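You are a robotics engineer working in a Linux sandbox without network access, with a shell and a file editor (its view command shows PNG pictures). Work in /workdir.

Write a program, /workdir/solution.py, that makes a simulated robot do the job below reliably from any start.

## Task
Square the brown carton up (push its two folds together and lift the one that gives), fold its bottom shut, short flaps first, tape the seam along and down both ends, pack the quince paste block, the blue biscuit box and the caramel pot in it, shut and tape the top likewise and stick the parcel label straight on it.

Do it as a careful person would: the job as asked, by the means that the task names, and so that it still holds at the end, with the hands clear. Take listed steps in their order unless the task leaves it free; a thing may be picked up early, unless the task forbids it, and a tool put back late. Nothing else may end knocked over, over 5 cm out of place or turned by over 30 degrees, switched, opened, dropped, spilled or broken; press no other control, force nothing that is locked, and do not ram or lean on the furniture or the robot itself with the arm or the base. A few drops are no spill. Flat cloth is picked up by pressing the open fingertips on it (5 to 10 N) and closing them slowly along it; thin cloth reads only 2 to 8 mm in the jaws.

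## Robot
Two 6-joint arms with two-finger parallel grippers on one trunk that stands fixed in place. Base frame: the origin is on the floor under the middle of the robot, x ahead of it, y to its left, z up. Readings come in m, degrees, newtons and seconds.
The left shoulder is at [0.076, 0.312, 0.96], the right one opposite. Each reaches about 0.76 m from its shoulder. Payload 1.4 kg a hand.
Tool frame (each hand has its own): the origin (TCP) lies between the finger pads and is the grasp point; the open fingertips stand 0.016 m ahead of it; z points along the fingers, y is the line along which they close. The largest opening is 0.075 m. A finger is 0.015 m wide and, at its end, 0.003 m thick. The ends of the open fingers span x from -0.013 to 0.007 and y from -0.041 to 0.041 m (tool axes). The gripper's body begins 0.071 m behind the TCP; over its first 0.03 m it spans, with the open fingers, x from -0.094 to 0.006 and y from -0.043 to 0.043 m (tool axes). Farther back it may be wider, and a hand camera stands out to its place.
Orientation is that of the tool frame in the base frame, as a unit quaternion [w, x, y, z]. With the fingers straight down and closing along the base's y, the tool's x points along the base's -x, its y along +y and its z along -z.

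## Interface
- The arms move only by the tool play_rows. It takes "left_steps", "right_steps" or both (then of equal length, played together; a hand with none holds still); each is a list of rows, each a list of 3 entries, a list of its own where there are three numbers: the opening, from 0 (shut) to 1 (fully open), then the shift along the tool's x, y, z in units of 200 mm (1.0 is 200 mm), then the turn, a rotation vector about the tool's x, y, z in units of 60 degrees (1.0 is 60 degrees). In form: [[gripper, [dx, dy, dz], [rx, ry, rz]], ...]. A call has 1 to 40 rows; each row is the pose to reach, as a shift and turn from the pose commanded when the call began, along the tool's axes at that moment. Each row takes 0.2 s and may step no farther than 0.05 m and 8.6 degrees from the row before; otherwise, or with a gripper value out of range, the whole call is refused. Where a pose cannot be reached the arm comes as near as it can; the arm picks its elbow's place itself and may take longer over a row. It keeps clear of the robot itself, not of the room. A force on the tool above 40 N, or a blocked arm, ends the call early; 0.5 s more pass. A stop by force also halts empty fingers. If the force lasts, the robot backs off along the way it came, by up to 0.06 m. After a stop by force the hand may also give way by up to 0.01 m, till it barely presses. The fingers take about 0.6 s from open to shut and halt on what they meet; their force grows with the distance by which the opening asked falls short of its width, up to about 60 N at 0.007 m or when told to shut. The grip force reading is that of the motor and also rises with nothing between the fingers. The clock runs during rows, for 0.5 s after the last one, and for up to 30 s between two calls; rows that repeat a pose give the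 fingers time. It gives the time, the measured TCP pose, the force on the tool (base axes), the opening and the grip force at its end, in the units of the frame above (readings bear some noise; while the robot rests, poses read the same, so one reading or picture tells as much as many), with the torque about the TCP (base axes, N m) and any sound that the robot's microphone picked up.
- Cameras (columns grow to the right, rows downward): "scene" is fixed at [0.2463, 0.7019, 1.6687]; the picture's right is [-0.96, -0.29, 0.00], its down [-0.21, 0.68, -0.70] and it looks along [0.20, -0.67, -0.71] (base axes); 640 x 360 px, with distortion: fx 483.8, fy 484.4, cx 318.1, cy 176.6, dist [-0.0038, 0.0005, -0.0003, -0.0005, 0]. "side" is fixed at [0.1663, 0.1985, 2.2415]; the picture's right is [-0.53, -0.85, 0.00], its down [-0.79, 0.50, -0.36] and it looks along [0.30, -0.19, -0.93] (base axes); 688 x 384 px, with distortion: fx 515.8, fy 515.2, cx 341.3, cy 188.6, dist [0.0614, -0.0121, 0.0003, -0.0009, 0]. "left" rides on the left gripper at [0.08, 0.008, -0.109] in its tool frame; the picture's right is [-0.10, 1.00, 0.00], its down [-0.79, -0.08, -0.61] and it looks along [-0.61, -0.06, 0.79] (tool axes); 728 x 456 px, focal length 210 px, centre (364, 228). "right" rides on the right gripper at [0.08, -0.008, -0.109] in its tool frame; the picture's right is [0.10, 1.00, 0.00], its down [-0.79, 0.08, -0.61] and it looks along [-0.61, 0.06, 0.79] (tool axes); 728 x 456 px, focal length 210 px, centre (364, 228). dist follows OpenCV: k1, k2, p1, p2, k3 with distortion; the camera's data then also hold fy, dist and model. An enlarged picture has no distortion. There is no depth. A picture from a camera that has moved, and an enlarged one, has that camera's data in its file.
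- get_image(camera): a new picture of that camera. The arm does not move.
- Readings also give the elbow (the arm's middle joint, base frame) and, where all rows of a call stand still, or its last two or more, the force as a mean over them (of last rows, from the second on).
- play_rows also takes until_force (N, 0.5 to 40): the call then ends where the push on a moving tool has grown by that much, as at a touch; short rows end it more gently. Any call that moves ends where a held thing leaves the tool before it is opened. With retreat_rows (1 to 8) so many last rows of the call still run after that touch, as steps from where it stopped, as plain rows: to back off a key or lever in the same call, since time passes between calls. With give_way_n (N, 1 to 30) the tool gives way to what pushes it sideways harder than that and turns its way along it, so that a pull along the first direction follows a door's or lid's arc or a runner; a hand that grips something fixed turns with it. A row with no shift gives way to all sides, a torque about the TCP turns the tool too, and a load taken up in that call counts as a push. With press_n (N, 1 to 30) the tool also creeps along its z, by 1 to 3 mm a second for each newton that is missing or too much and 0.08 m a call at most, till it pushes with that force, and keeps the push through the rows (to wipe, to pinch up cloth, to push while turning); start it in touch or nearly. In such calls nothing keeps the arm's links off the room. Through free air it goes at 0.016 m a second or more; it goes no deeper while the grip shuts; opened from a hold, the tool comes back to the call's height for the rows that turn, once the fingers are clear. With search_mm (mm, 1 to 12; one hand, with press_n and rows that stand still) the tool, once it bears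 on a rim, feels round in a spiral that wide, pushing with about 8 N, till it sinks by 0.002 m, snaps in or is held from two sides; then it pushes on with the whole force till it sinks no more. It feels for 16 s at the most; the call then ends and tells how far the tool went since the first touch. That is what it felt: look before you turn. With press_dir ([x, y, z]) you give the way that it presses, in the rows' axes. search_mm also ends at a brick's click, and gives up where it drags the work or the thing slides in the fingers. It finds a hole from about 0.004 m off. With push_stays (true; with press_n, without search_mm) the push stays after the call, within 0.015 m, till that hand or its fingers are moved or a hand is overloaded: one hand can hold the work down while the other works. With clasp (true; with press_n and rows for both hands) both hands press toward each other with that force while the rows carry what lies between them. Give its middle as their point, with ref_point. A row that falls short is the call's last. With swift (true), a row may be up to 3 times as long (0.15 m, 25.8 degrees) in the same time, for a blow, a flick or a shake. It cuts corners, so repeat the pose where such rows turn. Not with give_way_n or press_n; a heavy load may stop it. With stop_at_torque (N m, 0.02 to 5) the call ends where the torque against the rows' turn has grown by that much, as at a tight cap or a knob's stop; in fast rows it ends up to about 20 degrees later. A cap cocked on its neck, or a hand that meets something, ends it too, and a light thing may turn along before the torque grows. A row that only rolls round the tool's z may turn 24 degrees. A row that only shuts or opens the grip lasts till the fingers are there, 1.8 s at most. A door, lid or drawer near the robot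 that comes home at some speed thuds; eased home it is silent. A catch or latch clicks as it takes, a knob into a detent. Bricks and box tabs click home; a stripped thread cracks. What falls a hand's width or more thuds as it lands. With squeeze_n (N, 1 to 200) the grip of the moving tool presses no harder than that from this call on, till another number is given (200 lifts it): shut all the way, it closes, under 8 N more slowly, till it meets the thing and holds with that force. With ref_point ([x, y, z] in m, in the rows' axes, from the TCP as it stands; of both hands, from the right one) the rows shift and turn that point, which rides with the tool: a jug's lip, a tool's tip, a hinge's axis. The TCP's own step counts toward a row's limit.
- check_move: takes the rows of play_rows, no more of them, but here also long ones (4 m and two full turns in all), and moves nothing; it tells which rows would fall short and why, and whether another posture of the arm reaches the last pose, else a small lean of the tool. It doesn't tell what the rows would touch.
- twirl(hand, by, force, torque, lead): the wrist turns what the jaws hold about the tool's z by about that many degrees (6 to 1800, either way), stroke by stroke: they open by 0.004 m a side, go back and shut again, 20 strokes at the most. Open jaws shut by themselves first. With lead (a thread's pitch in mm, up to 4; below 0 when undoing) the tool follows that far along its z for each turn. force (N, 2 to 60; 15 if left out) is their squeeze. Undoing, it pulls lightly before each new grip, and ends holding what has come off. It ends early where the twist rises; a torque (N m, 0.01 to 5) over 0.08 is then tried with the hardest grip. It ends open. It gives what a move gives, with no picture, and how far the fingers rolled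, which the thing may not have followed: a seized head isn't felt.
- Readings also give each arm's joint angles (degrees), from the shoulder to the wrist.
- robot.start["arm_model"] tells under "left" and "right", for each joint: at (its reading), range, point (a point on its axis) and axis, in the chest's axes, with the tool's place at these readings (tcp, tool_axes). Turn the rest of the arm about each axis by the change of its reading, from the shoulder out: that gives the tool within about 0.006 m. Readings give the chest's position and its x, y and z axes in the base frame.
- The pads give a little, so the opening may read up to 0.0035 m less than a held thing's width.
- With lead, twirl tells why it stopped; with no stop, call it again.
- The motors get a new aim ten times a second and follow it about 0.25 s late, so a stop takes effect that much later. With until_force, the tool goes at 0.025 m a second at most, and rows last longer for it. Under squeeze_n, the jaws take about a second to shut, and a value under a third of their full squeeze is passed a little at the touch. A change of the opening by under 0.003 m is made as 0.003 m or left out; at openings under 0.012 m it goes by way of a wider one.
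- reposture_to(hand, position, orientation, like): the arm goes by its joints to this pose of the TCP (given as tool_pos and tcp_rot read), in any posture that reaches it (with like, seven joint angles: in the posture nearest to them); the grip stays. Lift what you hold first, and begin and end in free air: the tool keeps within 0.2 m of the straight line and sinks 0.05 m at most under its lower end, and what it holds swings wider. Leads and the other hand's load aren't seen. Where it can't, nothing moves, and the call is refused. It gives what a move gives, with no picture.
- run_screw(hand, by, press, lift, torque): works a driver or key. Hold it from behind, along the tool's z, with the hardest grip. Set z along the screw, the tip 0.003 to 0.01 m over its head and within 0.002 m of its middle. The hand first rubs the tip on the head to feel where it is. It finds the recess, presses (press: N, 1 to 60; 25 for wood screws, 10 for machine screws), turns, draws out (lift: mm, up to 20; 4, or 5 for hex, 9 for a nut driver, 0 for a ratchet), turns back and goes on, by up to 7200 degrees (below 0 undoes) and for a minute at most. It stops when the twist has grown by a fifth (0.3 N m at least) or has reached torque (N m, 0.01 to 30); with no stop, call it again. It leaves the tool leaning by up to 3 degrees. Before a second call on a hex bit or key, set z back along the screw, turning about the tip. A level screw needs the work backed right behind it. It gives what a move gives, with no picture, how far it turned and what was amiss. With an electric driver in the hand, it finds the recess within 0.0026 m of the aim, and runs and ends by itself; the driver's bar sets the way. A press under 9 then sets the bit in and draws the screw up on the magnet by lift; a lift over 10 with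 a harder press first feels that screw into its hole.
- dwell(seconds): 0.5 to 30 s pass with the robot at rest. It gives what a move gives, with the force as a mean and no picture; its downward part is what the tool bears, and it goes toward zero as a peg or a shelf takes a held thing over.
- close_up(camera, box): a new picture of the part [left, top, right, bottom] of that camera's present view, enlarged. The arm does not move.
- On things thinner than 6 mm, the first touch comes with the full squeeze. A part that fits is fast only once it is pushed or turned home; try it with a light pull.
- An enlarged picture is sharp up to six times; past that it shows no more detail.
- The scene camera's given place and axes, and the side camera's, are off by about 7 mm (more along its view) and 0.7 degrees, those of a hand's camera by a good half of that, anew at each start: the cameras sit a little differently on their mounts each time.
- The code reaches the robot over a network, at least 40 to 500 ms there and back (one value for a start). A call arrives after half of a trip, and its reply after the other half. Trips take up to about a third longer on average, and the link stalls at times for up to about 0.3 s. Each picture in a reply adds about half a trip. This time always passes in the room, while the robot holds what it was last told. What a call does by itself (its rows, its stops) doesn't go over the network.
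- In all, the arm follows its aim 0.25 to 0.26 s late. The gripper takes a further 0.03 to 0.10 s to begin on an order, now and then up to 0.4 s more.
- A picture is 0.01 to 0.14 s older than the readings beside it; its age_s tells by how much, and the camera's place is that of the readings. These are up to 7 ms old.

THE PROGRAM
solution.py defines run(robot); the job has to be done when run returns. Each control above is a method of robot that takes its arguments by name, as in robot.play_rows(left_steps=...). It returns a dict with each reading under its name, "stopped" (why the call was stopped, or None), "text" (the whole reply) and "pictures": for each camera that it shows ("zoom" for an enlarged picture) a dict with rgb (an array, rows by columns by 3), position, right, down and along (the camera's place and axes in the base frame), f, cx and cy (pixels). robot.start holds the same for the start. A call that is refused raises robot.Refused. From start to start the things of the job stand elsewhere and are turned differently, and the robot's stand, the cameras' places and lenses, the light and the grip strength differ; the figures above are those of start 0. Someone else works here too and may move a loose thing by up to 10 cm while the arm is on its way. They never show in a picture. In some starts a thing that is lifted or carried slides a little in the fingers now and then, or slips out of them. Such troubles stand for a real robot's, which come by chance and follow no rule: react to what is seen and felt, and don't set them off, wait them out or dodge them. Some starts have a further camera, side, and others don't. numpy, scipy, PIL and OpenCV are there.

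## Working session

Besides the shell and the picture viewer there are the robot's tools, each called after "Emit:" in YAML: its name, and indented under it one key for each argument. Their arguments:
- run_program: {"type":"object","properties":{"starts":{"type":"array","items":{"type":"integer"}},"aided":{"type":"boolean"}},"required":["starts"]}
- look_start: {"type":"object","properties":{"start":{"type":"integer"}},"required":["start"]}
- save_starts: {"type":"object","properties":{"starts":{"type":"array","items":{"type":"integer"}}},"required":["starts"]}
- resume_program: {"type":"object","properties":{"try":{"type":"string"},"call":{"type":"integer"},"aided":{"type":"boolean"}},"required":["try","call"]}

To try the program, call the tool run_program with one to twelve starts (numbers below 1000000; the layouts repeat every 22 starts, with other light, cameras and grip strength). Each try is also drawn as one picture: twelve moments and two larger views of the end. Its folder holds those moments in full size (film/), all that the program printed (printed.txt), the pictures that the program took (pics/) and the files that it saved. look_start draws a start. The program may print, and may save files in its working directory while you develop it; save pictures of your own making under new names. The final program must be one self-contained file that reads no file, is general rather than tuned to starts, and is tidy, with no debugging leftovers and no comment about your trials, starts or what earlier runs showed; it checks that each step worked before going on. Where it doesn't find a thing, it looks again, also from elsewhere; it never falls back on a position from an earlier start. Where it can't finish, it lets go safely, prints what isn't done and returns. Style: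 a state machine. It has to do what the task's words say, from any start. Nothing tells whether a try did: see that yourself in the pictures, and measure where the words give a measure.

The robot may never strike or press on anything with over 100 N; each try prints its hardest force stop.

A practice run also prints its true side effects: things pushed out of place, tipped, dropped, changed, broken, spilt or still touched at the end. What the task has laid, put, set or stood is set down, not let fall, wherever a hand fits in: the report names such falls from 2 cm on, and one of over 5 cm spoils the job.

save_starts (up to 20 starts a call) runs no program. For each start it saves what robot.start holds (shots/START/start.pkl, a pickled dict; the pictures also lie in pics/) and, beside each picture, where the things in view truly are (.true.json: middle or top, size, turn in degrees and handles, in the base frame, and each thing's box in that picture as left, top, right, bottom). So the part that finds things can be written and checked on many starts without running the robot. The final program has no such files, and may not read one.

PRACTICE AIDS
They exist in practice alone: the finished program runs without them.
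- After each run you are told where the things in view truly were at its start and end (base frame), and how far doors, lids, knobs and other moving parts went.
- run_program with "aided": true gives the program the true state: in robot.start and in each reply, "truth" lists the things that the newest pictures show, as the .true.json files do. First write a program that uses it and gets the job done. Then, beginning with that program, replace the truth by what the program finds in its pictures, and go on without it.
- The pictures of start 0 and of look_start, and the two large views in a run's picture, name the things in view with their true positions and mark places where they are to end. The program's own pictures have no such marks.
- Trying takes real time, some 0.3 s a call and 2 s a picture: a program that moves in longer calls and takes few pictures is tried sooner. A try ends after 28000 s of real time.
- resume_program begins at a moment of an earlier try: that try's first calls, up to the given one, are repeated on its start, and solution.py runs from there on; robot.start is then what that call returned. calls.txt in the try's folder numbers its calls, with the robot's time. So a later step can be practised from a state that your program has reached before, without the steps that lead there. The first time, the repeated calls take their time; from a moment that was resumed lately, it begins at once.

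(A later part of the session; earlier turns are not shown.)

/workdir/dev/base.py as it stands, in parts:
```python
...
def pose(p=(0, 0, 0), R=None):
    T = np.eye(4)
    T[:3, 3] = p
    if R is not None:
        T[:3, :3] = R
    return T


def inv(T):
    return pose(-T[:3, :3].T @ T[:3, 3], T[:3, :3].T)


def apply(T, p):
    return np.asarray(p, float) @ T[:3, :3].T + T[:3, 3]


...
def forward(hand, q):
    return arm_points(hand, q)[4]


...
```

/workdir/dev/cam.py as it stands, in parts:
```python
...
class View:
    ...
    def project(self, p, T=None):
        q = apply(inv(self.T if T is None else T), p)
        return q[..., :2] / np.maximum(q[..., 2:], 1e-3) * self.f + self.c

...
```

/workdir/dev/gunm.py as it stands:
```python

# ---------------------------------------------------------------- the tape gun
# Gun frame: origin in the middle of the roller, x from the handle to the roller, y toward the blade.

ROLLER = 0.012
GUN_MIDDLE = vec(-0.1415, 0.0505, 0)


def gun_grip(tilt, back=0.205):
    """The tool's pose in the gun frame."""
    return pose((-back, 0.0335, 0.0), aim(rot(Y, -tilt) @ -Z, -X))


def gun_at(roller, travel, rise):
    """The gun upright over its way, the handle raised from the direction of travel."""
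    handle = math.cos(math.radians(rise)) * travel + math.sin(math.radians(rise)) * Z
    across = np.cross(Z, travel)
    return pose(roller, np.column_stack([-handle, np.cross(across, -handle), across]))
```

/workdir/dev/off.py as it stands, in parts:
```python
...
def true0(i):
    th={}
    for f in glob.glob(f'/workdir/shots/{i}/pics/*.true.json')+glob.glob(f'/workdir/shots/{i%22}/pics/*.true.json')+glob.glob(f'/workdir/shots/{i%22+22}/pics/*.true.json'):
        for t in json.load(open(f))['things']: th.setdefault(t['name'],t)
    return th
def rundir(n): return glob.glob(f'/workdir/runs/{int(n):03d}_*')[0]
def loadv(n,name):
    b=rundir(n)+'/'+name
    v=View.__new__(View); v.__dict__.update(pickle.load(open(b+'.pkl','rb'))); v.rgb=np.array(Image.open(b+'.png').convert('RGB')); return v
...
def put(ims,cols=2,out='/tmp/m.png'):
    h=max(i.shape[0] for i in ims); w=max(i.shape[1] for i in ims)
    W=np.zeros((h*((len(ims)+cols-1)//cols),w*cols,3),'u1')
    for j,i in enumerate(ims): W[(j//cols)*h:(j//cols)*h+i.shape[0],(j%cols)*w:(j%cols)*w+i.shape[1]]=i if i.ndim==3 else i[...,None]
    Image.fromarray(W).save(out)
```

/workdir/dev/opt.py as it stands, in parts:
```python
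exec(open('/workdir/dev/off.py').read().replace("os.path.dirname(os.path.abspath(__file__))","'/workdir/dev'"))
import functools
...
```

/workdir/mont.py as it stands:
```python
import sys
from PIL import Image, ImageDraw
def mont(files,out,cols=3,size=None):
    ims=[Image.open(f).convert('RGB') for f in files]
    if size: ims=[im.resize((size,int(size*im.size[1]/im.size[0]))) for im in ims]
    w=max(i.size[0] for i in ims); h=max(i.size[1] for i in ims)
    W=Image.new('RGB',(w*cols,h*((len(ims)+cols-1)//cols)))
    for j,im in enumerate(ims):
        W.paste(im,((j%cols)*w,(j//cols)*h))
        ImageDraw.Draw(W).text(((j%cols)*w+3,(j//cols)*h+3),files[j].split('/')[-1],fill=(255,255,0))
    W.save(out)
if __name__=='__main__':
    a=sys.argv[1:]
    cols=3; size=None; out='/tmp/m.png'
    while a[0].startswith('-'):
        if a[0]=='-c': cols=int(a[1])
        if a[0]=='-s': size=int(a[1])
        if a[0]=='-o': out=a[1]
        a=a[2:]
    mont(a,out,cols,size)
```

```bash
cd /workdir/dev && cat s1.py s2.py s3.py e18.py devtools.py mk.py off.py clear.py
```

```text
def sind(a): return math.sin(math.radians(a))
def cosd(a): return math.cos(math.radians(a))
def at_point(p, R, point=TIP): return pose(np.asarray(p, float) - R @ point, R)

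def drag(rig, C, goal):
    ways = {}
    spots = {"left": vec(0, 0.04, -0.06), "right": vec(0, -0.18, -0.06)}
    def hands(F, depth):
        return {h: at_point(apply(F, p) - depth * Z, aim(-Z - 0.25 * side_of(h) * F[:3, 1], -F[:3, 1] * side_of(h) * 0 - F[:3, 0])) for h, p in spots.items()}
    rig.travel(grips={"left": 0, "right": 0}, **hands(C, -0.06))
    rig.go(step=0.015, **hands(C, 0.0))
    seq = [hands(blend(C, goal, s), 0.0) for s in np.linspace(0, 1, 6)]
    rig.go(step=0.01, **{h: [rig.order(h, w[h], -6 * Z) for w in seq] for h in HANDS})
    rig.go(**hands(goal, -0.06))

def v_pose(C,a,half=0.028,lean=None):
    ey=C[:3,1]; ax=C[:3,0]
    hinge=apply(C,(0,-0.105,-0.07)); up=-cosd(a)*ey+sind(a)*Z
    lean=(180-a)/2 if lean is None else lean
    R=aim(sind(lean)*ey-cosd(lean)*Z,-ax)
    if a>=80:
        return pose(hinge+0.14*up+R[:,2]*((half*cosd(a/2)-0.0035)/sind(a/2)-0.016),R)
    return at_point(hinge+0.105*up-0.0035*(sind(a)*ey+cosd(a)*Z),R,vec(0,-half,0.016))

def open_up(rig, C):
    ax, ey = C[:3, 0], C[:3, 1]
    lf = apply(C, (0, 0.105, 0)); lf[2] = TABLE; rf = lf - 0.35 * ey
    RL = aim(-sind(36) * ey - cosd(36) * Z, -ax); RR = aim(sind(36) * ey - cosd(36) * Z, -ax)
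    pl = vec(0, 0.003, 0.016); pr = vec(0, -0.009, 0.016)
    L = at_point(lf + 0.003 * ey, RL, pl); R = at_point(rf - 0.010 * ey, RR, pr)
    rig.travel(left=shifted(L, 0.02 * ey + 0.05 * Z), right=shifted(R, -0.02 * ey + 0.05 * Z), grips={'left': 0, 'right': 0.012})
    rig.go(step=0.015, left=shifted(L, 0.02 * ey - 0.008 * Z), right=shifted(R, -0.02 * ey - 0.008 * Z))
    rig.go(step=0.006, left=shifted(L, -0.012 * ey - 0.012 * Z), right=shifted(R, 0.012 * ey - 0.012 * Z))
    L = rig.tool('left'); R = rig.tool('right'); status(rig, 'touch')
    seq = ((8, 0.0), (9, 0.002), (14, 0.008), (14, 0.016), (14, 0.026), (12, 0.04), (8, 0.06), (5, 0.08), (4, 0.10))
    rig.go(step=0.006, left=[rig.order('left', L, -F * ey - 4 * Z) for F, dz in seq],
           right=[rig.order('right', shifted(R, dz * Z + (0.14 - math.sqrt(0.14 ** 2 - dz ** 2)) * ey), F * ey + 0.5 * Z) for F, dz in seq])
    status(rig, 'lifted'); show_truth(rig)
    return L, R

def square_up(rig, L, R):
    C = true_carton(rig)[0]; ey = C[:3, 1]
    def on_arc(a): return shifted(R, 0.135 * (sind(a) * Z + (1 - cosd(a)) * ey))
    rig.go(step=0.01, left=rig.order('left', L, -4 * ey - 4 * Z), right=[rig.order('right', on_arc(a), 3 * (sind(a) * ey + cosd(a) * Z)) for a in (55, 65, 75, 85)])
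    show_truth(rig, '85')
    rig.go(step=0.01, right=[on_arc(a) for a in (70, 55, 40, 25)] + [shifted(on_arc(25), -0.04 * ey)])
    show_truth(rig, 'rest'); C = true_carton(rig)[0]; w = wall(rig)
    P = v_pose(C, w, lean=45)
    rig.go(right=shifted(P, -0.06 * ey), grips={'right': 0.056})
    rig.go(step=0.012, right=[shifted(P, -0.02 * ey)] + [rig.order('right', v_pose(C, a, lean=45), 4 * (sind(a) * ey + cosd(a) * Z)) for a in (45, 60, 75, 88)])
    show_truth(rig, '88')
    rig.go(step=0.01, right=rig.order('right', v_pose(C, 95), -15 * Z + 3 * ey)); status(rig, 'v'); show_truth(rig)
    mark(rig, 'v')

def over_bend(rig):
    rig.look('side'); C = true_carton(rig)[0]; ey = C[:3, 1]; ax = C[:3, 0]
    rig.go(left=[shifted(rig.tool('left'), 0.02 * ey + 0.02 * Z), shifted(rig.tool('left'), 0.1 * ey + 0.15 * Z)]); show_truth(rig, 'left off')
    def on_top(a):
        lean = np.interp(a, (95, 135), (35, 8))
        p = apply(C, (0, -0.105, -0.07)) + 0.14 * (-cosd(a) * ey + sind(a) * Z) + 0.032 * ey + 0.0035 * Z
        return at_point(p, aim(sind(lean) * ey - cosd(lean) * Z, -ax), vec(0, 0.0375, 0.016))
    def press(a): return rig.order('right', on_top(a), -np.interp(a, (95, 110, 140), (15, 11, 6)) * Z + np.interp(a, (95, 110), (3, 0)) * ey)
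    for top in (138,):
        rig.go(step=0.01, right=[press(a) for a in np.linspace(100, top, 6)], grips={'right': 0.075}); status(rig, 'top', ['right']); rig.note(rig.robot.dwell(seconds=20)); show_truth(rig)
        rig.go(step=0.01, right=[rig.order('right', on_top(a), -3 * Z) for a in np.linspace(top - 8, 92, 6)]); show_truth(rig, 'back')
        rig.go(right=shifted(on_top(92), 0.05 * Z)); show_truth(rig, 'free')
    mark(rig, 'tube')

def corners(C, bottom_open=True):
    lo = -HIGH / 2 - (FLAP if bottom_open else 0.004)
    return apply(C, [(x, y * (LONG / 2 + CARD), z * (SHORT / 2 + CARD)) for x in (lo, HIGH / 2 + FLAP) for y in (-1, 1) for z in (-1, 1)])

def quarter_turn(rig, C, e, half, end, bottom_open=True, tau=35):
    c = C[:3, 3]; ahead = np.cross(e, Z); n = (ahead - Z) / math.sqrt(2)
    def hands(F, gap):
        out = {}
        for h in HANDS:
            inward = -side_of(h) * e
            R = aim(inward * cosd(tau) + n * sind(tau), n * cosd(tau) - inward * sind(tau))
            out[h] = F @ inv(C) @ at_point(c - inward * (half + gap), R, vec(-0.008, 0, 0.016))
        return out
    def frame(s, clear):
        F = turned(C, e, 90 * s, c); F[:2, 3] += s * (np.asarray(end) - c[:2])
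        return shifted(F, (TABLE + clear - corners(F, bottom_open)[:, 2].min()) * Z)
    A = hands(C, 0.03)
    print('room', [[round(room(h, hands(frame(s, 0.015), 0)[h])) for s in (0, .5, 1)] for h in HANDS])
    rig.travel(grips={h: 0.06 for h in HANDS}, **{h: shifted(T, 0.12 * Z + 0.02 * side_of(h) * e) for h, T in A.items()})
    rig.go(**A); rig.go(step=0.01, **hands(C, 0.0))
    def held(F, f=10): return {h: rig.order(h, T, -side_of(h) * f * e + 0.5 * Z) for h, T in hands(F, 0).items()}
    rig.go(step=0.01, **held(C)); status(rig, 'clasp'); show_truth(rig)
    seq = [held(frame(s, 0.02)) for s in np.linspace(0, 1, 10)]
    rig.go(step=0.015, turn=5, **{h: [w[h] for w in seq] for h in HANDS}); status(rig, 'turned'); rig.look('side'); show_truth(rig)
    F = frame(1, -0.004)
    rig.go(step=0.008, **held(F)); show_truth(rig, 'down')
    rig.go(step=0.01, **hands(F, 0.0)); rig.go(step=0.015, **hands(F, 0.04)); show_truth(rig, 'free')
    rig.go(**{h: shifted(T, 0.06 * Z) for h, T in hands(F, 0.05).items()})

def rim_frame(C, toward_dir):
    """Middle of the upper rim, x along the seam."""
    x = C[:3, 1] * np.sign(C[:3, 1] @ toward_dir); x[2] = 0; x = unit(x)
    return pose(C[:3, 3] + HIGH / 2 * Z, np.column_stack([x, np.cross(Z, x), Z]))

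def fold_short(rig, W, top=138):
    e = W[:3, 0]; ahead = np.cross(e, Z)
    def at(h, a, off=0.0):
        out = side_of(h) * e; rho = np.interp(a, (40, 135), (0.05, 0.038))
        p = W[:3, 3] + out * (LONG / 2 + CARD / 2) - 0.004 * Z + rho * (cosd(a) * Z - sind(a) * out) + (0.005 + off) * (cosd(a) * out + sind(a) * Z) - 0.022 * ahead
        lean = np.interp(a, (0, 135), (28, 18))
        return at_point(p, aim(-Z - out * sind(lean) / cosd(lean) + 0.18 * ahead, -ahead))
    print('room', [[round(room(h, at(h, a))) for a in (0, 60, 135)] for h in HANDS])
    rig.travel(grips={h: 0 for h in HANDS}, **{h: at(h, 0, 0.04) for h in HANDS})
    rig.go(step=0.01, **{h: [rig.order(h, at(h, a), -min(a / 60, 1) * 2.5 * (cosd(a) * side_of(h) * e + sind(a) * Z)) for a in np.linspace(0, 90, 7)] for h in HANDS}); status(rig, '90'); show_truth(rig)
    rig.go(step=0.01, **{h: [rig.order(h, at(h, a), -2.5 * (cosd(a) * side_of(h) * e + sind(a) * Z)) for a in np.linspace(100, top, 4)] for h in HANDS}); status(rig, 'top'); show_truth(rig)
    save(rig.look('side'), 'short')
    rig.go(step=0.01, **{h: [at(h, a) for a in np.linspace(top - 10, 75, 5)] + [at(h, 80, 0.06)] for h in HANDS}); show_truth(rig, 'free')

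def turn_over(rig, C, square, spot, seam):
    hinge = flap_frame('back', 'bottom', 0, square)[0]
    middle = vec(0, hinge[1] / 2, 0)
    z = toward(42); G = pose(hinge - 0.037 * X + 0.01 * Y, aim(z, np.cross(z, Z)))
    def hand(F, bend): return F @ turned(G, Y, bend, hinge)
    E = pose((*spot, 0.86), rot(Z, seam - 90) @ rot(Y, 90)) @ pose(-middle)
    def frame(s, clear):
        F = pose(blend(C, E, s)[:3, 3], rot(Z, s * s * wrap(seam - heading(C[:3, 1]))) @ C[:3, :3] @ rot(Y, 90 * s))
        return shifted(F, (TABLE + clear - corners(F)[:, 2].min()) * Z)
    def bend(s): return max(18 - 90 * s, -8 * cosd(90 * s) + 1 * sind(90 * s))
    print('room', [round(room('right', hand(frame(s, 0.02), bend(s)))) for s in np.linspace(0, 1, 11)])
    P = hand(C, 18); A = shifted(P, -0.012 * Z)
    rig.travel(right=[shifted(A @ pose(-0.09 * Z), 0.12 * Z), A @ pose(-0.085 * Z)], grips={'right': 0.045})
    rig.go(step=0.015, right=A); rig.settle(right=A); status(rig, 'at', ['right']); save(rig.look('right'), 'pinch')
    rig.set_grip(rows=2, squeeze=15, right=0); rig.go(right=P); status(rig, 'pinched', ['right']); show_truth(rig)
    for part in (np.linspace(0.1, 0.5, 5), np.linspace(0.6, 1, 5)):
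        rig.go(step=0.02, turn=6, right=[hand(frame(s, 0.025), bend(s)) for s in part]); rig.look('side'); show_truth(rig)
    rig.go(step=0.008, right=[hand(frame(1, 0.005), 1), hand(frame(1, -0.003), 0)]); status(rig, 'down', ['right']); show_truth(rig)
    rig.set_grip(right=0.03, rows=2); rig.go(right=rig.cmd['right'] @ pose(-0.085 * Z)); show_truth(rig, 'free')

def lean_axes(along, across, spin):
    return aim(vec(math.tan(math.radians(along)), math.tan(math.radians(across)), -1), toward(spin))

def on_flap(out, reach, a, rho, off=0.0):
    """A point over an upper flap's outer face, and that face's normal, in the rim frame."""
    normal = cosd(a) * out + sind(a) * Z
    hinge = out * (reach / 2 + CARD / 2) - (0.004 if reach == LONG else 0) * Z
    return hinge + rho * (cosd(a) * Z - sind(a) * out) + (0.004 + off) * normal, normal

def end_axes(h, lean):
    s = side_of(h)
    return rot(X, -lean) @ aim((-s * sind(60), 0, -cosd(60)), s * X)

def play_steps(rig, steps, step=0.008, turn=4.0, **options):
    """steps: list of ({hand: pose}, width)"""
    paths, at, w0, widths = {h: [] for h in steps[0][0]}, {h: rig.cmd[h] for h in steps[0][0]}, rig.grip[next(iter(steps[0][0]))] * 0.075, []
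    for to, w in steps:
        part = rig.between(at, to, step, turn); n = len(next(iter(part.values())))
        for h in part: paths[h] += part[h]
        widths += list(np.linspace(w0, w, n + 1)[1:]); at, w0 = to, w
    return rig.play(paths, widths=widths, **options)

def sandwich(h, lean, r, x=0.06):
    return at_point(-Y * (SHORT + CARD) / 2 + side_of(h) * x * X + r * (rot(X, -lean) @ Z), end_axes(h, lean), vec(0.006, 0, 0.016))

def fold_shorts(rig, W):
    Rw = W[:3, :3]
    def short(a, off=0.0, force=0.0):
        out = {}
        for h in HANDS:
            R = end_axes(h, 15)
            p, n = on_flap(side_of(h) * X, LONG, a, np.interp(a, (0, 30, 90), (0.052, 0.058, 0.048)), off - 0.002)
            point = vec(np.interp(a, (20, 60), (-0.011, 0.006)), np.sign(R[1, 1]) * 0.039, 0.016)
            push = on_flap(side_of(h) * X, LONG, a - 15 * sind(2 * min(a, 90)), 0)[1]
            out[h] = rig.order(h, W @ at_point(p - 0.034 * Y, R, point), -force * Rw @ push, point)
        return out, 0.075
    A = short(0, 0.02)[0]
    rig.travel(grips={h: 0.075 for h in HANDS}, **{h: shifted(T, 0.06 * Z) for h, T in A.items()})
    rig.go(step=0.015, **A); rig.settle(**A); status(rig, 'at')
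    play_steps(rig, [short(a, 0, np.interp(a, (0, 15, 90, 105), (2, 4.5, 5, 5.5))) for a in np.linspace(0, 105, 8)], squeeze_n=20); status(rig, 'short'); rig.look('side'); show_truth(rig)

def fold_far(rig, W, goal):
    def long(lean, w, r, force):
        return {h: rig.order(h, W @ sandwich(h, lean, r), -force * Z) for h in HANDS}, w
    play_steps(rig, [long(28, 0.035, -0.006, 5), long(44, 0.016, 0, 5)]); status(rig, 'lean'); rig.look('side'); show_truth(rig)
    play_steps(rig, [long(48, 0.012, 0.018, 0)]); rig.set_grip(left=0, right=0, rows=2, squeeze=25); status(rig, 'pinch'); rig.look('side'); show_truth(rig)
    rig.set_grip(left=0.02)
    rig.go(step=0.015, left=[W @ sandwich('left', 40, 0.045, 0.135), shifted(W @ sandwich('left', 40, 0.045, 0.16), 0.08 * Z)]); status(rig, 'left off'); rig.look('side'); show_truth(rig)
    rig.travel(left=pose((0.35, 0.2, 1.0), aim(-Z, -X)))
    G = sandwich('right', 48, 0.018)
    rig.go(step=0.02, turn=6, right=[blend(W, goal, s) @ G for s in np.linspace(0.1, 1, 10)]); rig.settle(right=goal @ G); status(rig, 'carried'); rig.look('side'); show_truth(rig)

def carry_by_flap(rig, W, goal, side=1):
    G = pose((0, side * 0.072, 0.035), lean_axes(38, 0, 180))
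    A = W @ G
    print('room', [round(room('right', blend(W, goal, s) @ G)) for s in (0, .5, 1)])
    rig.travel(right=A @ pose(-0.09 * Z), grips={'right': 0.04})
    rig.go(step=0.015, right=A); rig.settle(right=A)
    rig.set_grip(rows=2, squeeze=25, right=0); status(rig, 'pinched', ['right'])
    rig.go(step=0.02, turn=6, right=[blend(W, goal, s) @ G for s in np.linspace(0.1, 1, 10)]); rig.settle(right=goal @ G)
    rig.set_grip(right=0.03, rows=2); rig.go(right=rig.cmd['right'] @ pose(-0.09 * Z)); rig.look('side'); show_truth(rig, 'carried')

def fold_pair(rig, W, at, stages, hold, back):
    A = {h: at(h, 0, 0.015) for h in HANDS}
    rig.travel(grips={'left': 0, 'right': 0}, **{h: shifted(T, 0.07 * Z) for h, T in A.items()})
    rig.go(step=0.015, **A); rig.settle(**A)
    for part in stages:
        rig.go(step=0.008, **{h: [at(h, a, 0, 1) for a in part] for h in HANDS}); status(rig, str(part[-1])); rig.look('side'); show_truth(rig)
    rig.note(rig.robot.dwell(seconds=hold))
    rig.go(step=0.01, **{h: [at(h, a) for a in np.linspace(stages[-1][-1] - 10, back, 5)] + [shifted(at(h, back), 0.07 * Z)] for h in HANDS}); rig.look('side'); show_truth(rig, 'free')

def fold_short(rig, W, top=118, hold=5):
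    def at(h, a, off=0.0, force=0.0):
        s = side_of(h)
        R = lean_axes(-s * np.interp(a, (0, 128), (25, 7)), -20, 90 + 16 * s)
        p, n = on_flap(s * X, LONG, a, np.interp(a, (0, 30, 90), (0.052, 0.058, 0.05)), off)
        n = on_flap(s * X, LONG, a - 15 * sind(2 * min(a, 90)), 0)[1]
        return rig.order(h, W @ at_point(p, R), -force * np.interp(a, (0, 15, 90, 130), (2, 4, 5, 6)) * W[:3, :3] @ n)
    fold_pair(rig, W, at, (np.linspace(0, top, 9),), hold, 70)

def fold_long(rig, W, hold=5):
    def at(h, a, off=0.0, force=0.0):
        s = side_of(h)
        R = lean_axes(24 + 8 * s, -s * np.interp(a, (0, 90), (60, 51)), 172 - 22 * s)
        p, n = on_flap(s * Y, SHORT, a, np.interp(a, (0, 30, 90), (0.054, 0.058, 0.05)), off)
        n = on_flap(s * Y, SHORT, a - 20 * sind(2 * min(a, 90)), 0)[1]
        return rig.order(h, W @ at_point(p + 0.01 * X, R), -force * np.interp(a, (0, 15, 90), (3, 6, 10)) * W[:3, :3] @ n)
    A = at('left', 0, 0.015)
    rig.travel(grips={'left': 0}, left=shifted(A, 0.07 * Z))
    rig.go(step=0.015, left=A); rig.settle(left=A)
    for part in ((0, 15, 30, 45), (60, 75, 92)):
        rig.go(step=0.008, left=[at('left', a, 0, 1) for a in part]); status(rig, str(part[-1])); rig.look('side'); show_truth(rig)
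    save(rig.look('scene'), 'long0')
    rig.set_grip(right=0.02)
    rig.go(step=0.015, right=[W @ sandwich('right', 38, 0.045, 0.135), shifted(W @ sandwich('right', 38, 0.045, 0.14), 0.06 * Z)]); status(rig, 'right off'); rig.look('side'); show_truth(rig)
    A = at('right', 20, 0.015)
    rig.travel(grips={'right': 0}, right=shifted(A, 0.06 * Z - 0.02 * W[:3, 1]))
    rig.go(step=0.015, right=A); rig.settle(right=A)
    rig.go(step=0.008, right=[at('right', a, 0, 1) for a in (25, 45, 60, 75, 92)]); status(rig, 'both'); rig.look('side'); show_truth(rig)
    rig.note(rig.robot.dwell(seconds=hold)); save(rig.look('scene'), 'long')
    rig.go(step=0.012, **{h: [at(h, 75), at(h, 45), shifted(at(h, 45), 0.07 * Z)] for h in HANDS}); rig.look('side'); show_truth(rig, 'free')

def fetch_gun(rig, S):
    G = gun_grip(28, 0.195); P = S @ G
    rig.travel(right=[shifted(P @ pose(-0.08 * Z), 0.08 * Z), P @ pose(-0.06 * Z)], grips={'right': 0.055})
    rig.go(step=0.015, right=P); rig.settle(right=P)
    rig.set_grip(right=0, rows=2, squeeze=200); status(rig, 'grip', ['right'])
    rig.load['right'] = (4.5 * Z, apply(inv(G), (-0.115, 0.05, 0)))
    rig.go(step=0.02, right=[rig.order('right', shifted(P, dz * Z)) for dz in (0.03, 0.2)], carrying=True)
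    return G

def radial(hand, p, pitch, point=TIP):
    d = unit((p - arm_base(hand)) * (1, 1, 0))
    return at_point(p, aim(cosd(pitch) * d - sind(pitch) * Z, -Z), point)

def hold_seam(rig, W):
    corner = vec(0.006, 0, 0.016)
    def at(z, force=0): return rig.order('left', radial('left', apply(W, (-0.04, 0, z)), 52, corner), -force * Z, corner)
    rig.travel(left=[shifted(at(0.06), 0.05 * Z), at(0.06)], grips={'left': 0.066}); rig.settle(left=at(0.06))
    for z, f, w in ((0.036, 0, 0.066), (0.03, 6, 0.066), (0.02, 11, 0.062), (0.008, 15, 0.056), (0.001, 18, 0.05)):
        play_steps(rig, [({'left': at(z, f)}, w)])
        rig.look('side'); print(z, f, 'tip', fm(1000 * apply(inv(W) @ rig.tool('left'), corner)), 'F', fm(rig.force('left'))); show_truth(rig)

def gun_state(rig, W, G, tag=''):
    S = inv(W) @ rig.tool('right') @ inv(G)
    print(tag, 'roller', fm(1000 * S[:3, 3]), 'rise %.0f' % math.degrees(math.atan2(-S[2, 0], S[0, 0])), 'axis', fm(S[:3, 2], 2), 'F', fm(W[:3, :3].T @ rig.force('right')), 'o%.1f' % (1000 * rig.opening('right')))

def gun_cmd(rig, W, G, x, z, rise, fx=0, fz=0):
    return rig.order('right', W @ gun_at((x, 0, z), -X, rise) @ G, W[:3, :3] @ vec(fx, 0, fz), inv(G)[:3, 3])
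#parts base.py cam.py model.py gunm.py rig1.py s1.py s2.py s3.py
def run(robot):
    rig,_=begin(robot)
    C,sq,fl=true_carton(rig); W=rim_frame(C,X)
    rig.travel(left=pose((0.35,0.1,1.05),aim(-Z+0.5*X,-X)), right=pose((0.4,-0.42,1.03),aim(-Z+0.5*X,-X)))
    G=fetch_gun(rig,pose((0.514,-0.466,0.769),rot(Z,10))@pose(-GUN_MIDDLE))
    rig.travel(right=shifted(gun_cmd(rig,W,G,0.12,0.02,50),-0.15*W[:3,1])); gun_state(rig,W,G,'hover'); mark(rig,'gun',(W,G))
    hold_seam(rig,W); mark(rig,'held',(W,G))
    C,sq,fl=true_carton(rig); W=rim_frame(C,X)
    assert min(fl['front','bottom'],fl['back','bottom'])>85
    def shot(n): zoom_at(rig,'scene',apply(W,(0.06,0,0)),0.09,n); print([(n,t) for n,t in truth(rig).items() if 'tape' in n and 'gun' not in n])
    rig.go(step=0.02,right=[gun_cmd(rig,W,G,0.15,0.03,64),gun_cmd(rig,W,G,0.14,-0.04,78)]); gun_state(rig,W,G,'down'); shot('a')
    rig.go(step=0.008,right=[gun_cmd(rig,W,G,0.1205,-0.04,80),gun_cmd(rig,W,G,0.1205,-0.04,80,-6)]); gun_state(rig,W,G,'wall'); shot('b'); show_truth(rig)
    mark(rig,'wall',(W,G))
    rig.go(step=0.008,right=[gun_cmd(rig,W,G,0.1205,-0.01,80,-6,2)]); gun_state(rig,W,G,'up'); shot('c'); show_truth(rig)
    rig.go(step=0.008,right=[gun_cmd(rig,W,G,0.1205,0.002,78,-6,2),gun_cmd(rig,W,G,0.117,0.010,76,-6,-2),gun_cmd(rig,W,G,0.1085,0.014,75,-4,-6),gun_cmd(rig,W,G,0.07,0.014,70,-3,-8)]); gun_state(rig,W,G,'top'); shot('d'); show_truth(rig)
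    mark(rig,'top',(W,G))

# ---------------------------------------------------------------- DEV ONLY
import pickle, base64, copy, traceback, time
from PIL import Image
np.set_printoptions(precision=4, suppress=True, linewidth=200)


class Spy:
    def __init__(self, robot, n):
        self._r = robot; self.n = n; self.start = robot.start; self.Refused = robot.Refused; self.verbose = False; self.last = None
    def __getattr__(self, name):
        f = getattr(self._r, name)
        def g(**k):
            r = f(**k); self.n += 1; self.last = r
            extra = [l for l in r['text'].split('\n') if not any(l.startswith(p) for p in ('t:', 'left_', 'right_', 'chest', 'taken', 'left joints allow', 'right joints allow', 'stops so far')) and 'times; it has' not in l]
            if extra and name != 'check_move': print('   [call %d %s]' % (self.n, name), ' | '.join(extra)[:260])
            return r
        return g


SAVED = {}
def mark(rig, name, extra=None):
    SAVED[name] = pickle.dumps(dict(n=rig.robot.n, rig={k: v for k, v in rig.__dict__.items() if k != 'robot'}, extra=extra))
    pickle.dump(SAVED, open('marks.pkl', 'wb'))
    print('MARK', name, 'call', rig.robot.n, 't', rig.now.get('t'))

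def begin(robot):
    st = pickle.loads(base64.b64decode(RESUME)) if RESUME else None
    rig = Rig.__new__(Rig)
    spy = Spy(robot, st['n'] if st else 0)
    if st:
        rig.__dict__.update(st['rig']); rig.robot = spy
    else:
        rig.__init__(spy)
    return rig, (st['extra'] if st else None)

def save(view, name):
    Image.fromarray(view.rgb).save(name + '.png'); pickle.dump(dict(T=view.T, f=view.f, c=view.c), open(name + '.pkl', 'wb'))

def status(rig, tag='', hands=HANDS):
    out = []
    for h in hands:
        T = rig.tool(h); C = rig.cmd[h]
        out.append('%s p%s e%s %.1fd F%s o%.1f' % (h[0].upper(), fm(T[:3, 3] * 1000), fm((T[:3, 3] - C[:3, 3]) * 1000), angle_between(T, C), fm(rig.force(h)), rig.opening(h) * 1000))
    print(tag, ' | '.join(out))

def fm(v, d=0):
    return '(' + ','.join(('%.' + str(d) + 'f') % a for a in v) + ')'

def zoom_at(rig, camera, p, half, name=None):
    if camera in HANDS:
        v = rig.__dict__.setdefault('_hv', {}).get(camera)
        if v is None:
            w = rig.look(camera); v = rig._hv[camera] = (inv(rig.tool(camera)) @ w.T, w.f, w.c, w.rgb.shape)
        T = rig.tool(camera) @ v[0]
    else:
        v = rig.__dict__.setdefault('_hv', {}).get(camera)
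        if v is None:
            w = rig.look(camera); v = rig._hv[camera] = (w.T, w.f, w.c, w.rgb.shape)
        T = v[0]
    q = apply(inv(T), p); uv = q[:2] / q[2] * v[1] + v[2]; r = half / q[2] * v[1][0]
    H, W = v[3][:2]
    box = [max(0, uv[0] - r * W / H), max(0, uv[1] - r), min(W, uv[0] + r * W / H), min(H, uv[1] + r)]
    z = rig.zoom(camera, box)
    if name: save(z, name)
    return z

def truth(rig):
    return {t['name']: t for t in rig.now.get('truth') or []}

def true_carton(th, square=None):
    if not isinstance(th, dict): th = truth(th)
    for n in ('left', 'right', 'back'):
        t = th.get(f'brown carton {n} wall')
        if t: square = t['now'] if n != 'back' else 180 - t['now']
    if square is None: square = 90
    A, B, fl = [], [], {}
    for n, t in th.items():
        w = n.split()
        if n == 'brown carton': A.append(vec(0, 0, -0.07175)); B.append(t['centre'])
        elif n.endswith('wall'):
            m, _, o, _ = wall_frame(w[2], square); A.append(m + o * CARD / 2); B.append(t['centre'])
        elif n.endswith('flap'):
            h, _, d, _, _ = flap_frame(w[2], w[3], t['now'], square); A += [h, h + d * FLAP / 2]; B += [t['pivot'], t['centre']]; fl[w[2], w[3]] = t['now']
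    A, B = np.array(A), np.array(B)
    if len(A) < 3: return None, square, fl
    R = Rotation.align_vectors(B - B.mean(0), A - A.mean(0))[0].as_matrix()
    T = pose(B.mean(0) - R @ A.mean(0), R)
    true_carton.res = np.abs(apply(T, A) - B).max()
    return T, square, fl

def show_truth(rig, tag=''):
    T, sq, fl = true_carton(rig)
    if T is None: print(tag, 'T: ?'); return
    print(tag, 'T: sq%.1f' % sq, ' '.join('%s%s=%.0f' % (k[0][0], k[1][0], v) for k, v in sorted(fl.items()) if abs(v) > 0.9), 'p' + fm(T[:3, 3] * 1000), 'x' + fm(T[:3, 0], 2), 'y' + fm(T[:3, 1], 2))

def view_pose(hand, target, direction, dist, floor=0.80):
    best = None
    for roll in range(0, 360, 10):
        for off in (0, 10, 20, 28):
            for sw in (-30, -15, 0, 15, 30):
                d = rot(X, sw) @ rot(Y, -off) @ Z
                d0 = unit(direction)
                A = aim(d0, rot(d0, roll) @ unit(np.cross(d0, vec(0.3, 0.5, 0.2))))
                R = A @ aim(d, X).T
                T = pose(vec(*target) - d0 * dist - R @ vec(0.08, 0, -0.109), R)
                low = min(apply(T, p)[2] for p in [(0, .045, .016), (0, -.045, .016), (-.094, .045, -.07), (-.094, -.045, -.07), (0.1, 0, -0.11)])
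                s = min(room(hand, T), 15) - abs(sw) * 0.1 - max(0, floor - low) * 2000
                if best is None or s > best[0]: best = (s, T)
    return best

LOG = []
def log(rig, tag=''):
    LOG.append(dict(tag=tag, cmd=copy.deepcopy(rig.cmd), now={k: v for k, v in rig.now.items() if k != 'text'}))
    pickle.dump(LOG, open('log.pkl', 'wb'))
def tip(p, R): return pose(vec(*p) - R @ vec(0.003, 0, 0.016), R)
def wall(rig):
    th=truth(rig)
    for n in ('left','right'):
        if f'brown carton {n} wall' in th: return th[f'brown carton {n} wall']['now']
    return 180-th['brown carton back wall']['now']
def true_gun(rig):
    t=truth(rig).get('red tape gun')
    if not t: return None
    return t
def show_gun(rig,G,tag=''):
    t=true_gun(rig)
    if not t: print(tag,'gun ?'); return
    S=inv(rig.tool('right')@inv(G))
    print(tag,'gun c',fm(1000*(apply(S,t['centre'])-GUN_MIDDLE)),'h',fm(1000*(apply(S,t['handles'][0])-GUN_MIDDLE-vec(-0.0934,-0.017,0))),'tilt',t['tilt'])
import sys, pickle, base64, glob, os
exp=sys.argv[1]; res=''
if len(sys.argv)>2:
    run=glob.glob(f'/workdir/runs/{int(sys.argv[2]):03d}_*')[0]
    m=pickle.load(open(run+'/marks.pkl','rb'))[sys.argv[3]]
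    res=base64.b64encode(m).decode()
    import re
    class U(pickle.Unpickler):
        def find_class(s,mod,name):
            try: return super().find_class(mod,name)
            except Exception: return type(name,(),{})
    import io
    print('try',os.path.basename(run),'call',U(io.BytesIO(m)).load()['n'])
os.chdir('/workdir/dev')
src=open(exp).read()
parts=['base.py','cam.py','model.py','rig0.py']
if src.startswith('#parts'): parts=src.split('\n')[0].split()[1:]
s=''.join(open(p).read() for p in parts)+open('devtools.py').read()+f'\nRESUME={res!r}\n'+src
compile(s,'solution.py','exec')
open('/workdir/solution.py','w').write(s)
import os,pickle,json,glob
_d=os.path.dirname(os.path.abspath(__file__))
for p in ['base.py','cam.py','model.py','devtools.py']: exec(open(_d+'/'+p).read())
from PIL import Image
np.set_printoptions(precision=4,suppress=True,linewidth=200)
def start(i): return pickle.load(open(f'/workdir/shots/{i}/start.pkl','rb'))
def true0(i):
    th={}
    for f in glob.glob(f'/workdir/shots/{i}/pics/*.true.json')+glob.glob(f'/workdir/shots/{i%22}/pics/*.true.json')+glob.glob(f'/workdir/shots/{i%22+22}/pics/*.true.json'):
        for t in json.load(open(f))['things']: th.setdefault(t['name'],t)
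    return th
def rundir(n): return glob.glob(f'/workdir/runs/{int(n):03d}_*')[0]
def loadv(n,name):
    b=rundir(n)+'/'+name
    v=View.__new__(View); v.__dict__.update(pickle.load(open(b+'.pkl','rb'))); v.rgb=np.array(Image.open(b+'.png').convert('RGB')); return v
def loadp(path):
    d=json.load(open(path.replace('.png','.json'))); d['rgb']=np.array(Image.open(path).convert('RGB')); return View(d)
def ortho(v,origin,ex,ey,xr,yr,res,grid=0.02):
    """image columns along ex, rows along -ey"""
    xs=np.arange(xr[0],xr[1],res); ys=np.arange(yr[1],yr[0],-res)
    P=np.asarray(origin)+xs[None,:,None]*ex+ys[:,None,None]*ey
    uv=v.project(P).astype('f4'); im=cv2.remap(v.rgb,uv[...,0],uv[...,1],cv2.INTER_LINEAR)
    im=np.clip((im/255.)**0.7*255*1.15,0,255).astype('u1')
    if grid:
        for g in np.arange(math.ceil(xr[0]/grid),xr[1]/grid):
            c=int(round((g*grid-xr[0])/res))
            if c<im.shape[1]: im[::5,c]=(255,255,0); cv2.putText(im,'%d'%round(g*grid*1000),(c+1,10),0,0.35,(255,255,255),1)
        for g in np.arange(math.ceil(yr[0]/grid),yr[1]/grid):
            r=int(round((yr[1]-g*grid)/res))
            if r<im.shape[0]: im[r,::5]=(255,255,0); cv2.putText(im,'%d'%round(g*grid*1000),(1,r-1),0,0.35,(255,255,255),1)
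    return im
def put(ims,cols=2,out='/tmp/m.png'):
    h=max(i.shape[0] for i in ims); w=max(i.shape[1] for i in ims)
    W=np.zeros((h*((len(ims)+cols-1)//cols),w*cols,3),'u1')
    for j,i in enumerate(ims): W[(j//cols)*h:(j//cols)*h+i.shape[0],(j%cols)*w:(j%cols)*w+i.shape[1]]=i if i.ndim==3 else i[...,None]
    Image.fromarray(W).save(out)

# ---------------------------------------------------------------- clearance


def hand_balls(opening):
    """The gripper and its camera as balls (x, y, z, radius) in the tool frame."""
    balls = []
    for z in (0.013, 0.005, -0.006, -0.02, -0.038, -0.06):
        depth = (0.016 - z) / 0.087
        r = 0.002 + 0.009 * depth
        flare = -0.011 - 0.081 * depth
        for x in np.linspace(0.006 - r, flare + r, 2 + int(4 * depth)):
            balls += [(x, s * (opening / 2 + r), z, r) for s in (-1, 1)]
    balls += [(x, y, -0.087, 0.017) for x in np.linspace(-0.08, -0.008, 4) for y in (-0.03, 0, 0.03)]
    balls += [(-0.044, 0, -0.125, 0.034), (-0.044, 0, -0.166, 0.04), (0.08, 0, -0.112, 0.016)]
    balls += [(x, 0, -0.12, 0.007) for x in np.linspace(0, 0.06, 5)]
    return np.array(balls)


def arm_balls(hand, T, opening):
    """The hand, wrist and forearm as balls in the base frame."""
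    shoulder, elbow, joint, wrist, _ = arm_points(hand, inverse(hand, T)[0])
    own = hand_balls(opening)
    motor = unit(np.cross(wrist - joint, np.cross(Z, elbow - shoulder + joint - shoulder)))
    links = [(*(elbow + s * (joint - elbow)), 0.04) for s in np.linspace(0, 1, 6)] + [(*(wrist + 0.05 * motor), 0.036)]
    return np.vstack([np.column_stack([apply(T, own[:, :3]), own[:, 3]]), links])


def gaps(balls, box):
    """Distance of each ball from a box, given as its frame and half sizes."""
    d = np.abs(apply(inv(box[0]), balls[:, :3])) - box[1]
    return np.linalg.norm(np.maximum(d, 0), axis=1) + np.minimum(d.max(1), 0) - balls[:, 3]


def apart(a, b):
    return float((np.linalg.norm(a[:, None, :3] - b[None, :, :3], axis=2) - a[:, None, 3] - b[None, :, 3]).min())
```

```bash
cd /workdir && ls runs/031_start13 runs/031_start13/* | head -80; cat runs/031_start13/printed.txt | tail -60; tail -30 runs/031_start13/calls.txt
```

```text
runs/031_start13/a.pkl
runs/031_start13/a.png
runs/031_start13/b.pkl
runs/031_start13/b.png
runs/031_start13/c.pkl
runs/031_start13/c.png
runs/031_start13/calls.txt
runs/031_start13/d.pkl
runs/031_start13/d.png
runs/031_start13/film.png
runs/031_start13/marks.pkl
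runs/031_start13/printed.txt
runs/031_start13/solution.py

runs/031_start13:
a.pkl
a.png
b.pkl
b.png
c.pkl
c.png
calls.txt
d.pkl
d.png
film
film.png
marks.pkl
pics
printed.txt
solution.py

runs/031_start13/film:
00_169s.png
01_169s.png
02_181s.png
03_181s.png
04_191s.png
05_191s.png
06_203s.png
07_203s.png
08_203s.png
09_203s.png
10_212s.png
11_212s.png

runs/031_start13/pics:
104_side.json
104_side.png
118_side.json
118_side.png
120_side.json
120_side.png
122_side.json
122_side.png
124_side.json
124_side.png
126_side.json
126_side.png
129_scene.json
129_scene.png
130_zoom.json
130_zoom.png
132_zoom.json
132_zoom.png
134_zoom.json
134_zoom.png
136_zoom.json
136_zoom.png
grip R p(466,-493,770) e(0,-2,6) 0.5d F(0,2,0) o21.8
hover roller (131,-155,34) rise 46 axis (0.03,-1.00,0.04) F (4,-3,-2) o21.4
MARK gun call 82 t 184.5
0.036 0 tip (-51,6,35) F (2,-4,1)
 T: sq92.2 bb=53 fb=54 ft=2 lb=89 rb=89 p(475,-207,861) x(-0.00,0.00,-1.00) y(0.95,-0.31,-0.00)
0.03 6 tip (-52,6,20) F (0,-0,5)
 T: sq92.2 bb=64 fb=68 ft=2 lb=89 rb=89 p(475,-206,861) x(-0.00,-0.00,-1.00) y(0.95,-0.31,-0.00)
0.02 11 tip (-52,3,4) F (1,-2,7)
 T: sq92.2 bb=82 fb=87 ft=2 lb=89 rb=90 p(475,-206,861) x(-0.00,-0.00,-1.00) y(0.95,-0.31,0.00)
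0.008 15 tip (-54,6,-2) F (-2,2,14)
 T: sq92.4 bb=87 fb=90 ft=2 lb=90 rb=90 p(475,-206,861) x(-0.00,-0.00,-1.00) y(0.95,-0.31,0.00)
0.001 18 tip (-52,6,-4) F (-3,2,17)
 T: sq92.4 bb=89 fb=90 lb=90 rb=90 p(474,-208,861) x(0.00,-0.00,-1.00) y(0.95,-0.31,0.00)
MARK held call 95 t 199.6
down roller (142,-4,-37) rise 77 axis (-0.00,-1.00,0.01) F (-2,1,-4) o21.4
[]
wall roller (117,-2,-39) rise 81 axis (-0.00,-1.00,0.01) F (12,1,-2) o21.6
[]
 T: sq92.4 bb=89 fb=90 lb=90 rb=90 p(474,-208,861) x(0.00,-0.00,-1.00) y(0.95,-0.31,0.00)
MARK wall call 100 t 205.4
up roller (60,12,7) rise 91 axis (-0.00,-1.00,-0.04) F (3,-0,-3) o21.4
[]
 T: sq92.4 bb=89 fb=90 lb=90 rb=90 p(474,-208,861) x(0.00,-0.00,-1.00) y(0.95,-0.31,0.00)
top roller (27,1,-0) rise 80 axis (-0.01,-1.00,-0.01) F (4,0,5) o21.4
[]
 T: sq92.4 bb=89 fb=90 lb=90 rb=90 p(474,-208,861) x(0.00,-0.00,-1.00) y(0.95,-0.31,0.00)
MARK top call 104 t 211.8
75 168.9 s get_image
76 171.5 s play_rows
77 173.6 s play_rows
78 175.2 s play_rows
79 176.1 s play_rows
80 177.4 s play_rows
81 180.7 s play_rows
82 184.5 s play_rows
83 187.4 s play_rows
84 188.3 s play_rows
85 189.2 s play_rows
86 190.6 s play_rows
87 190.8 s get_image
88 193.0 s play_rows
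89 193.2 s get_image
90 195.2 s play_rows
91 195.4 s get_image
92 197.2 s play_rows
93 197.3 s get_image
94 199.6 s play_rows
95 199.7 s get_image
96 203.1 s play_rows
97 203.3 s get_image
98 203.5 s close_up
99 205.4 s play_rows
100 205.6 s close_up
101 207.7 s play_rows
102 207.9 s close_up
103 211.8 s play_rows
104 211.9 s close_up
```

```bash
cd /workdir && python3 mont.py -c 2 -s 700 runs/031_start13/{a,b,c,d}.png
```

```text
(no output)
```

View /tmp/m.png

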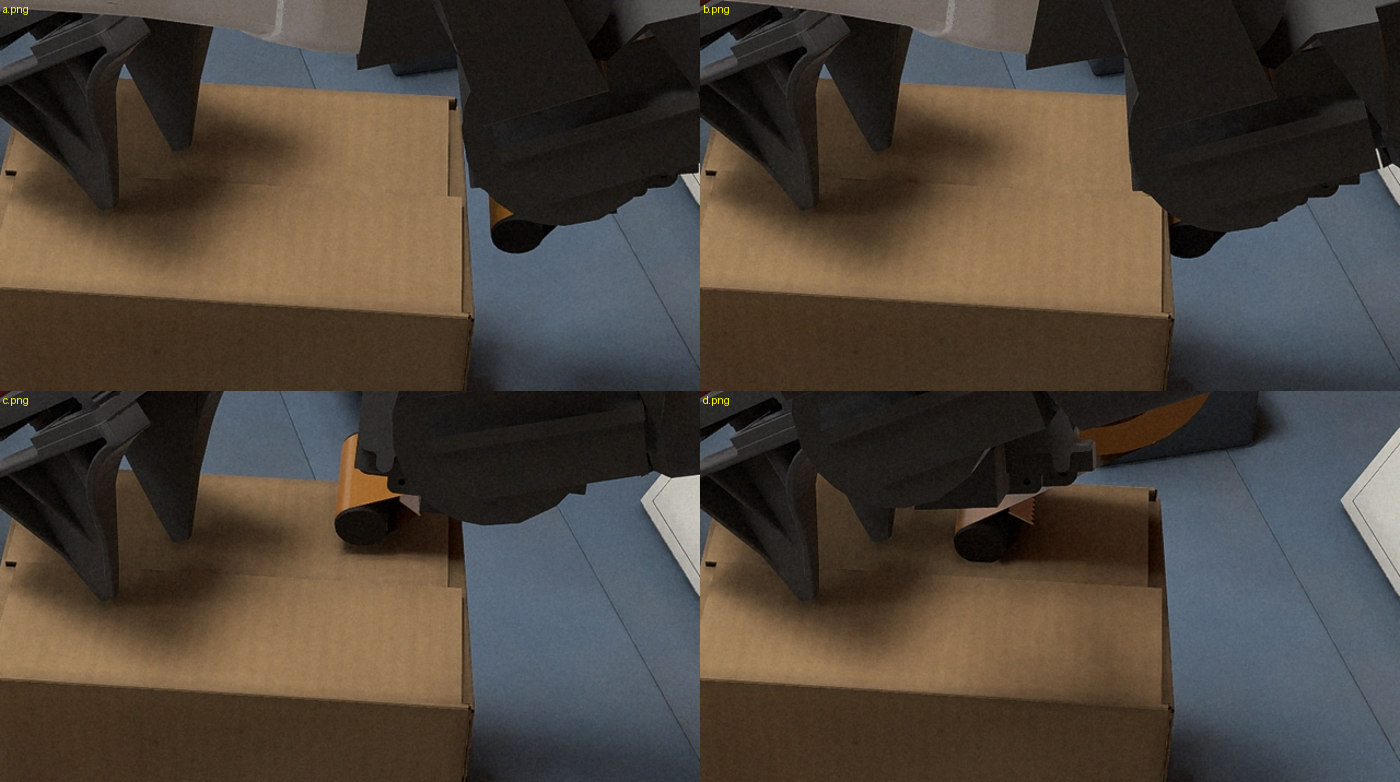

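```bash
cd /workdir && cat > /tmp/t1.py <<'E'
__file__='/workdir/dev/off.py'
exec(open('/workdir/dev/off.py').read())
import io
class U(pickle.Unpickler):
    def find_class(s,mod,name):
        try: return super().find_class(mod,name)
        except Exception: return type(name,(),{})
M=pickle.load(open(rundir(31)+'/marks.pkl','rb'))
exec(open('/workdir/dev/gunm.py').read())
ims=[]
for m,n in (('wall','b'),('top','d')):
    st=U(io.BytesIO(M[m])).load(); now=st['rig']['now']; W,G=st['extra']
    q=np.delete(now['right_joint angles'],2); T=pose(now['right_tool_pos'],forward('right',q)[:3,:3])
    S=T@inv(G); v=loadv(31,n); im=v.rgb.copy()
    for zz in (-0.026,0.026):
        P=apply(S,[(0.012*math.cos(a),0.012*math.sin(a),zz) for a in np.linspace(0,6.3,30)])
        cv2.polylines(im,[v.project(P).astype('i4')],0,(0,255,0),1)
    P=apply(W,[(-.105,0,0),(.105,0,0),(.105,.07,0),(-.105,.07,0),(-.105,-.07,0),(.105,-.07,0),(.105,0,0)])
    cv2.polylines(im,[v.project(P).astype('i4')],0,(255,0,0),1)
    ims.append(im)
    for t in now['truth']:
        if 'gun' in t['name']: print(t, apply(inv(S),t['centre'])-GUN_MIDDLE)
    print([t['name'] for t in now['truth']])
put(ims)
E
python3 /tmp/t1.py; cat runs/031_start13/pics/126_side.json | head -c 600; ls runs/031_start13/film
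```

```text
{'name': 'red tape gun', 'centre': [0.621, -0.232, 1.032], 'size': [0.307, 0.125, 0.058], 'yaw': 2.0, 'tilt': 94, 'foot_top_z': [0.868, 1.195], 'handles': [[0.587, -0.228, 1.12]]} [-0.0112  0.0056 -0.0236]
['brown carton', 'quince paste block', 'brown carton inside', 'blue biscuit box', 'caramel pot', 'parcel label', 'brown carton right bottom flap', 'brown carton front bottom flap', 'brown carton back bottom flap', 'red tape gun', 'brown carton right wall', 'brown carton back wall', 'brown carton left bottom flap', 'brown carton right top flap', 'brown carton left wall', 'brown carton front top flap']
{'name': 'red tape gun', 'centre': [0.531, -0.201, 1.074], 'size': [0.307, 0.125, 0.058], 'yaw': 10.0, 'tilt': 95, 'foot_top_z': [0.911, 1.237], 'handles': [[0.498, -0.199, 1.163]]} [-0.014   0.0022 -0.0252]
['brown carton', 'quince paste block', 'brown carton inside', 'blue biscuit box', 'caramel pot', 'parcel label', 'brown carton right bottom flap', 'brown carton front bottom flap', 'brown carton back bottom flap', 'red tape gun', 'brown carton right wall', 'brown carton back wall', 'brown carton left bottom flap', 'brown carton right top flap', 'brown carton left wall', 'brown carton front top flap']
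{"position": [0.559, 0.0584, 1.8613], "right": [-0.6892, 0.7246, 0.0], "down": [0.7149, 0.68, -0.1626], "along": [-0.1178, -0.1121, -0.9867], "f": 423.7, "cx": 341.3, "cy": 188.6, "fy": 423.2, "dist": [0.0614, -0.0121, 0.0003, -0.0009, 0], "model": "radial", "age_s": 0.093}00_169s.png
01_169s.png
02_181s.png
03_181s.png
04_191s.png
05_191s.png
06_203s.png
07_203s.png
08_203s.png
09_203s.png
10_212s.png
11_212s.png
```

View /tmp/m.png

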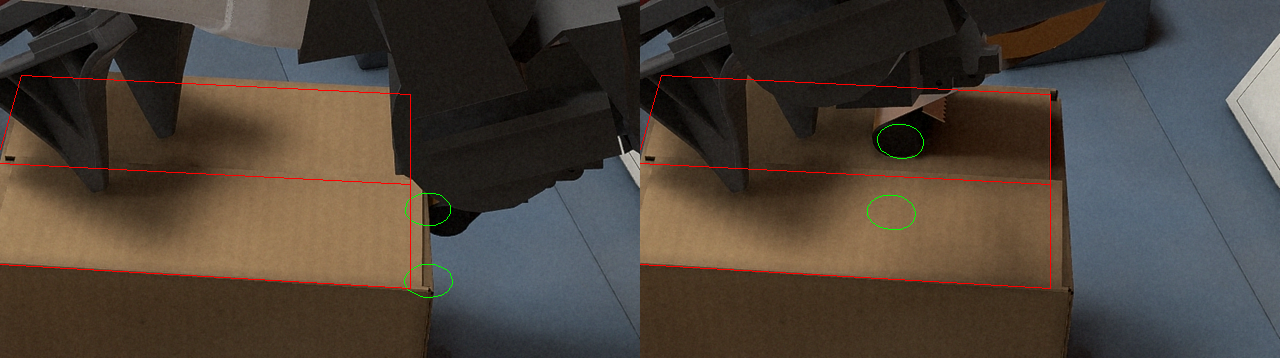

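```bash
cd /workdir && ls runs/; ls runs/01[2-6]*/ | head -90; python3 - <<'E'
__file__='/workdir/dev/off.py'
exec(open('/workdir/dev/off.py').read())
print(true0(13)['red tape gun'])
E
```

```text
003_start12
004_start13
005_start13
006_start13
007_start13
008_start13
009_start13
010_start13
011_start13
012_start13
013_start13
014_start13
015_start13
016_start13
017_start13
018_start13
019_start13
020_start13
021_start13
022_start13
023_start13
024_start13
025_start13
026_start13
027_start13
028_start13
029_start13
030_start13
031_start13
runs/012_start13/:
calls.txt
film
film.png
pics
printed.txt
solution.py

runs/013_start13/:
calls.txt
film
film.png
marks.pkl
pics
printed.txt
s.pkl
s.png
solution.py

runs/014_start13/:
calls.txt
film
film.png
marks.pkl
pics
printed.txt
s.pkl
s.png
solution.py

runs/015_start13/:
a.pkl
a.png
b.pkl
b.png
c.pkl
c.png
calls.txt
d.pkl
d.png
e2.pkl
e2.png
e4.pkl
e4.png
e6.pkl
e6.png
f.pkl
f.png
film
film.png
g.pkl
g.png
marks.pkl
pics
printed.txt
solution.py

runs/016_start13/:
a0.pkl
a0.png
a1.pkl
a1.png
b0.pkl
b0.png
b1.pkl
b1.png
calls.txt
film
film.png
pics
printed.txt
solution.pyTraceback (most recent call last):
  File "<stdin>", line 3, in <module>
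KeyError: 'red tape gun'
```

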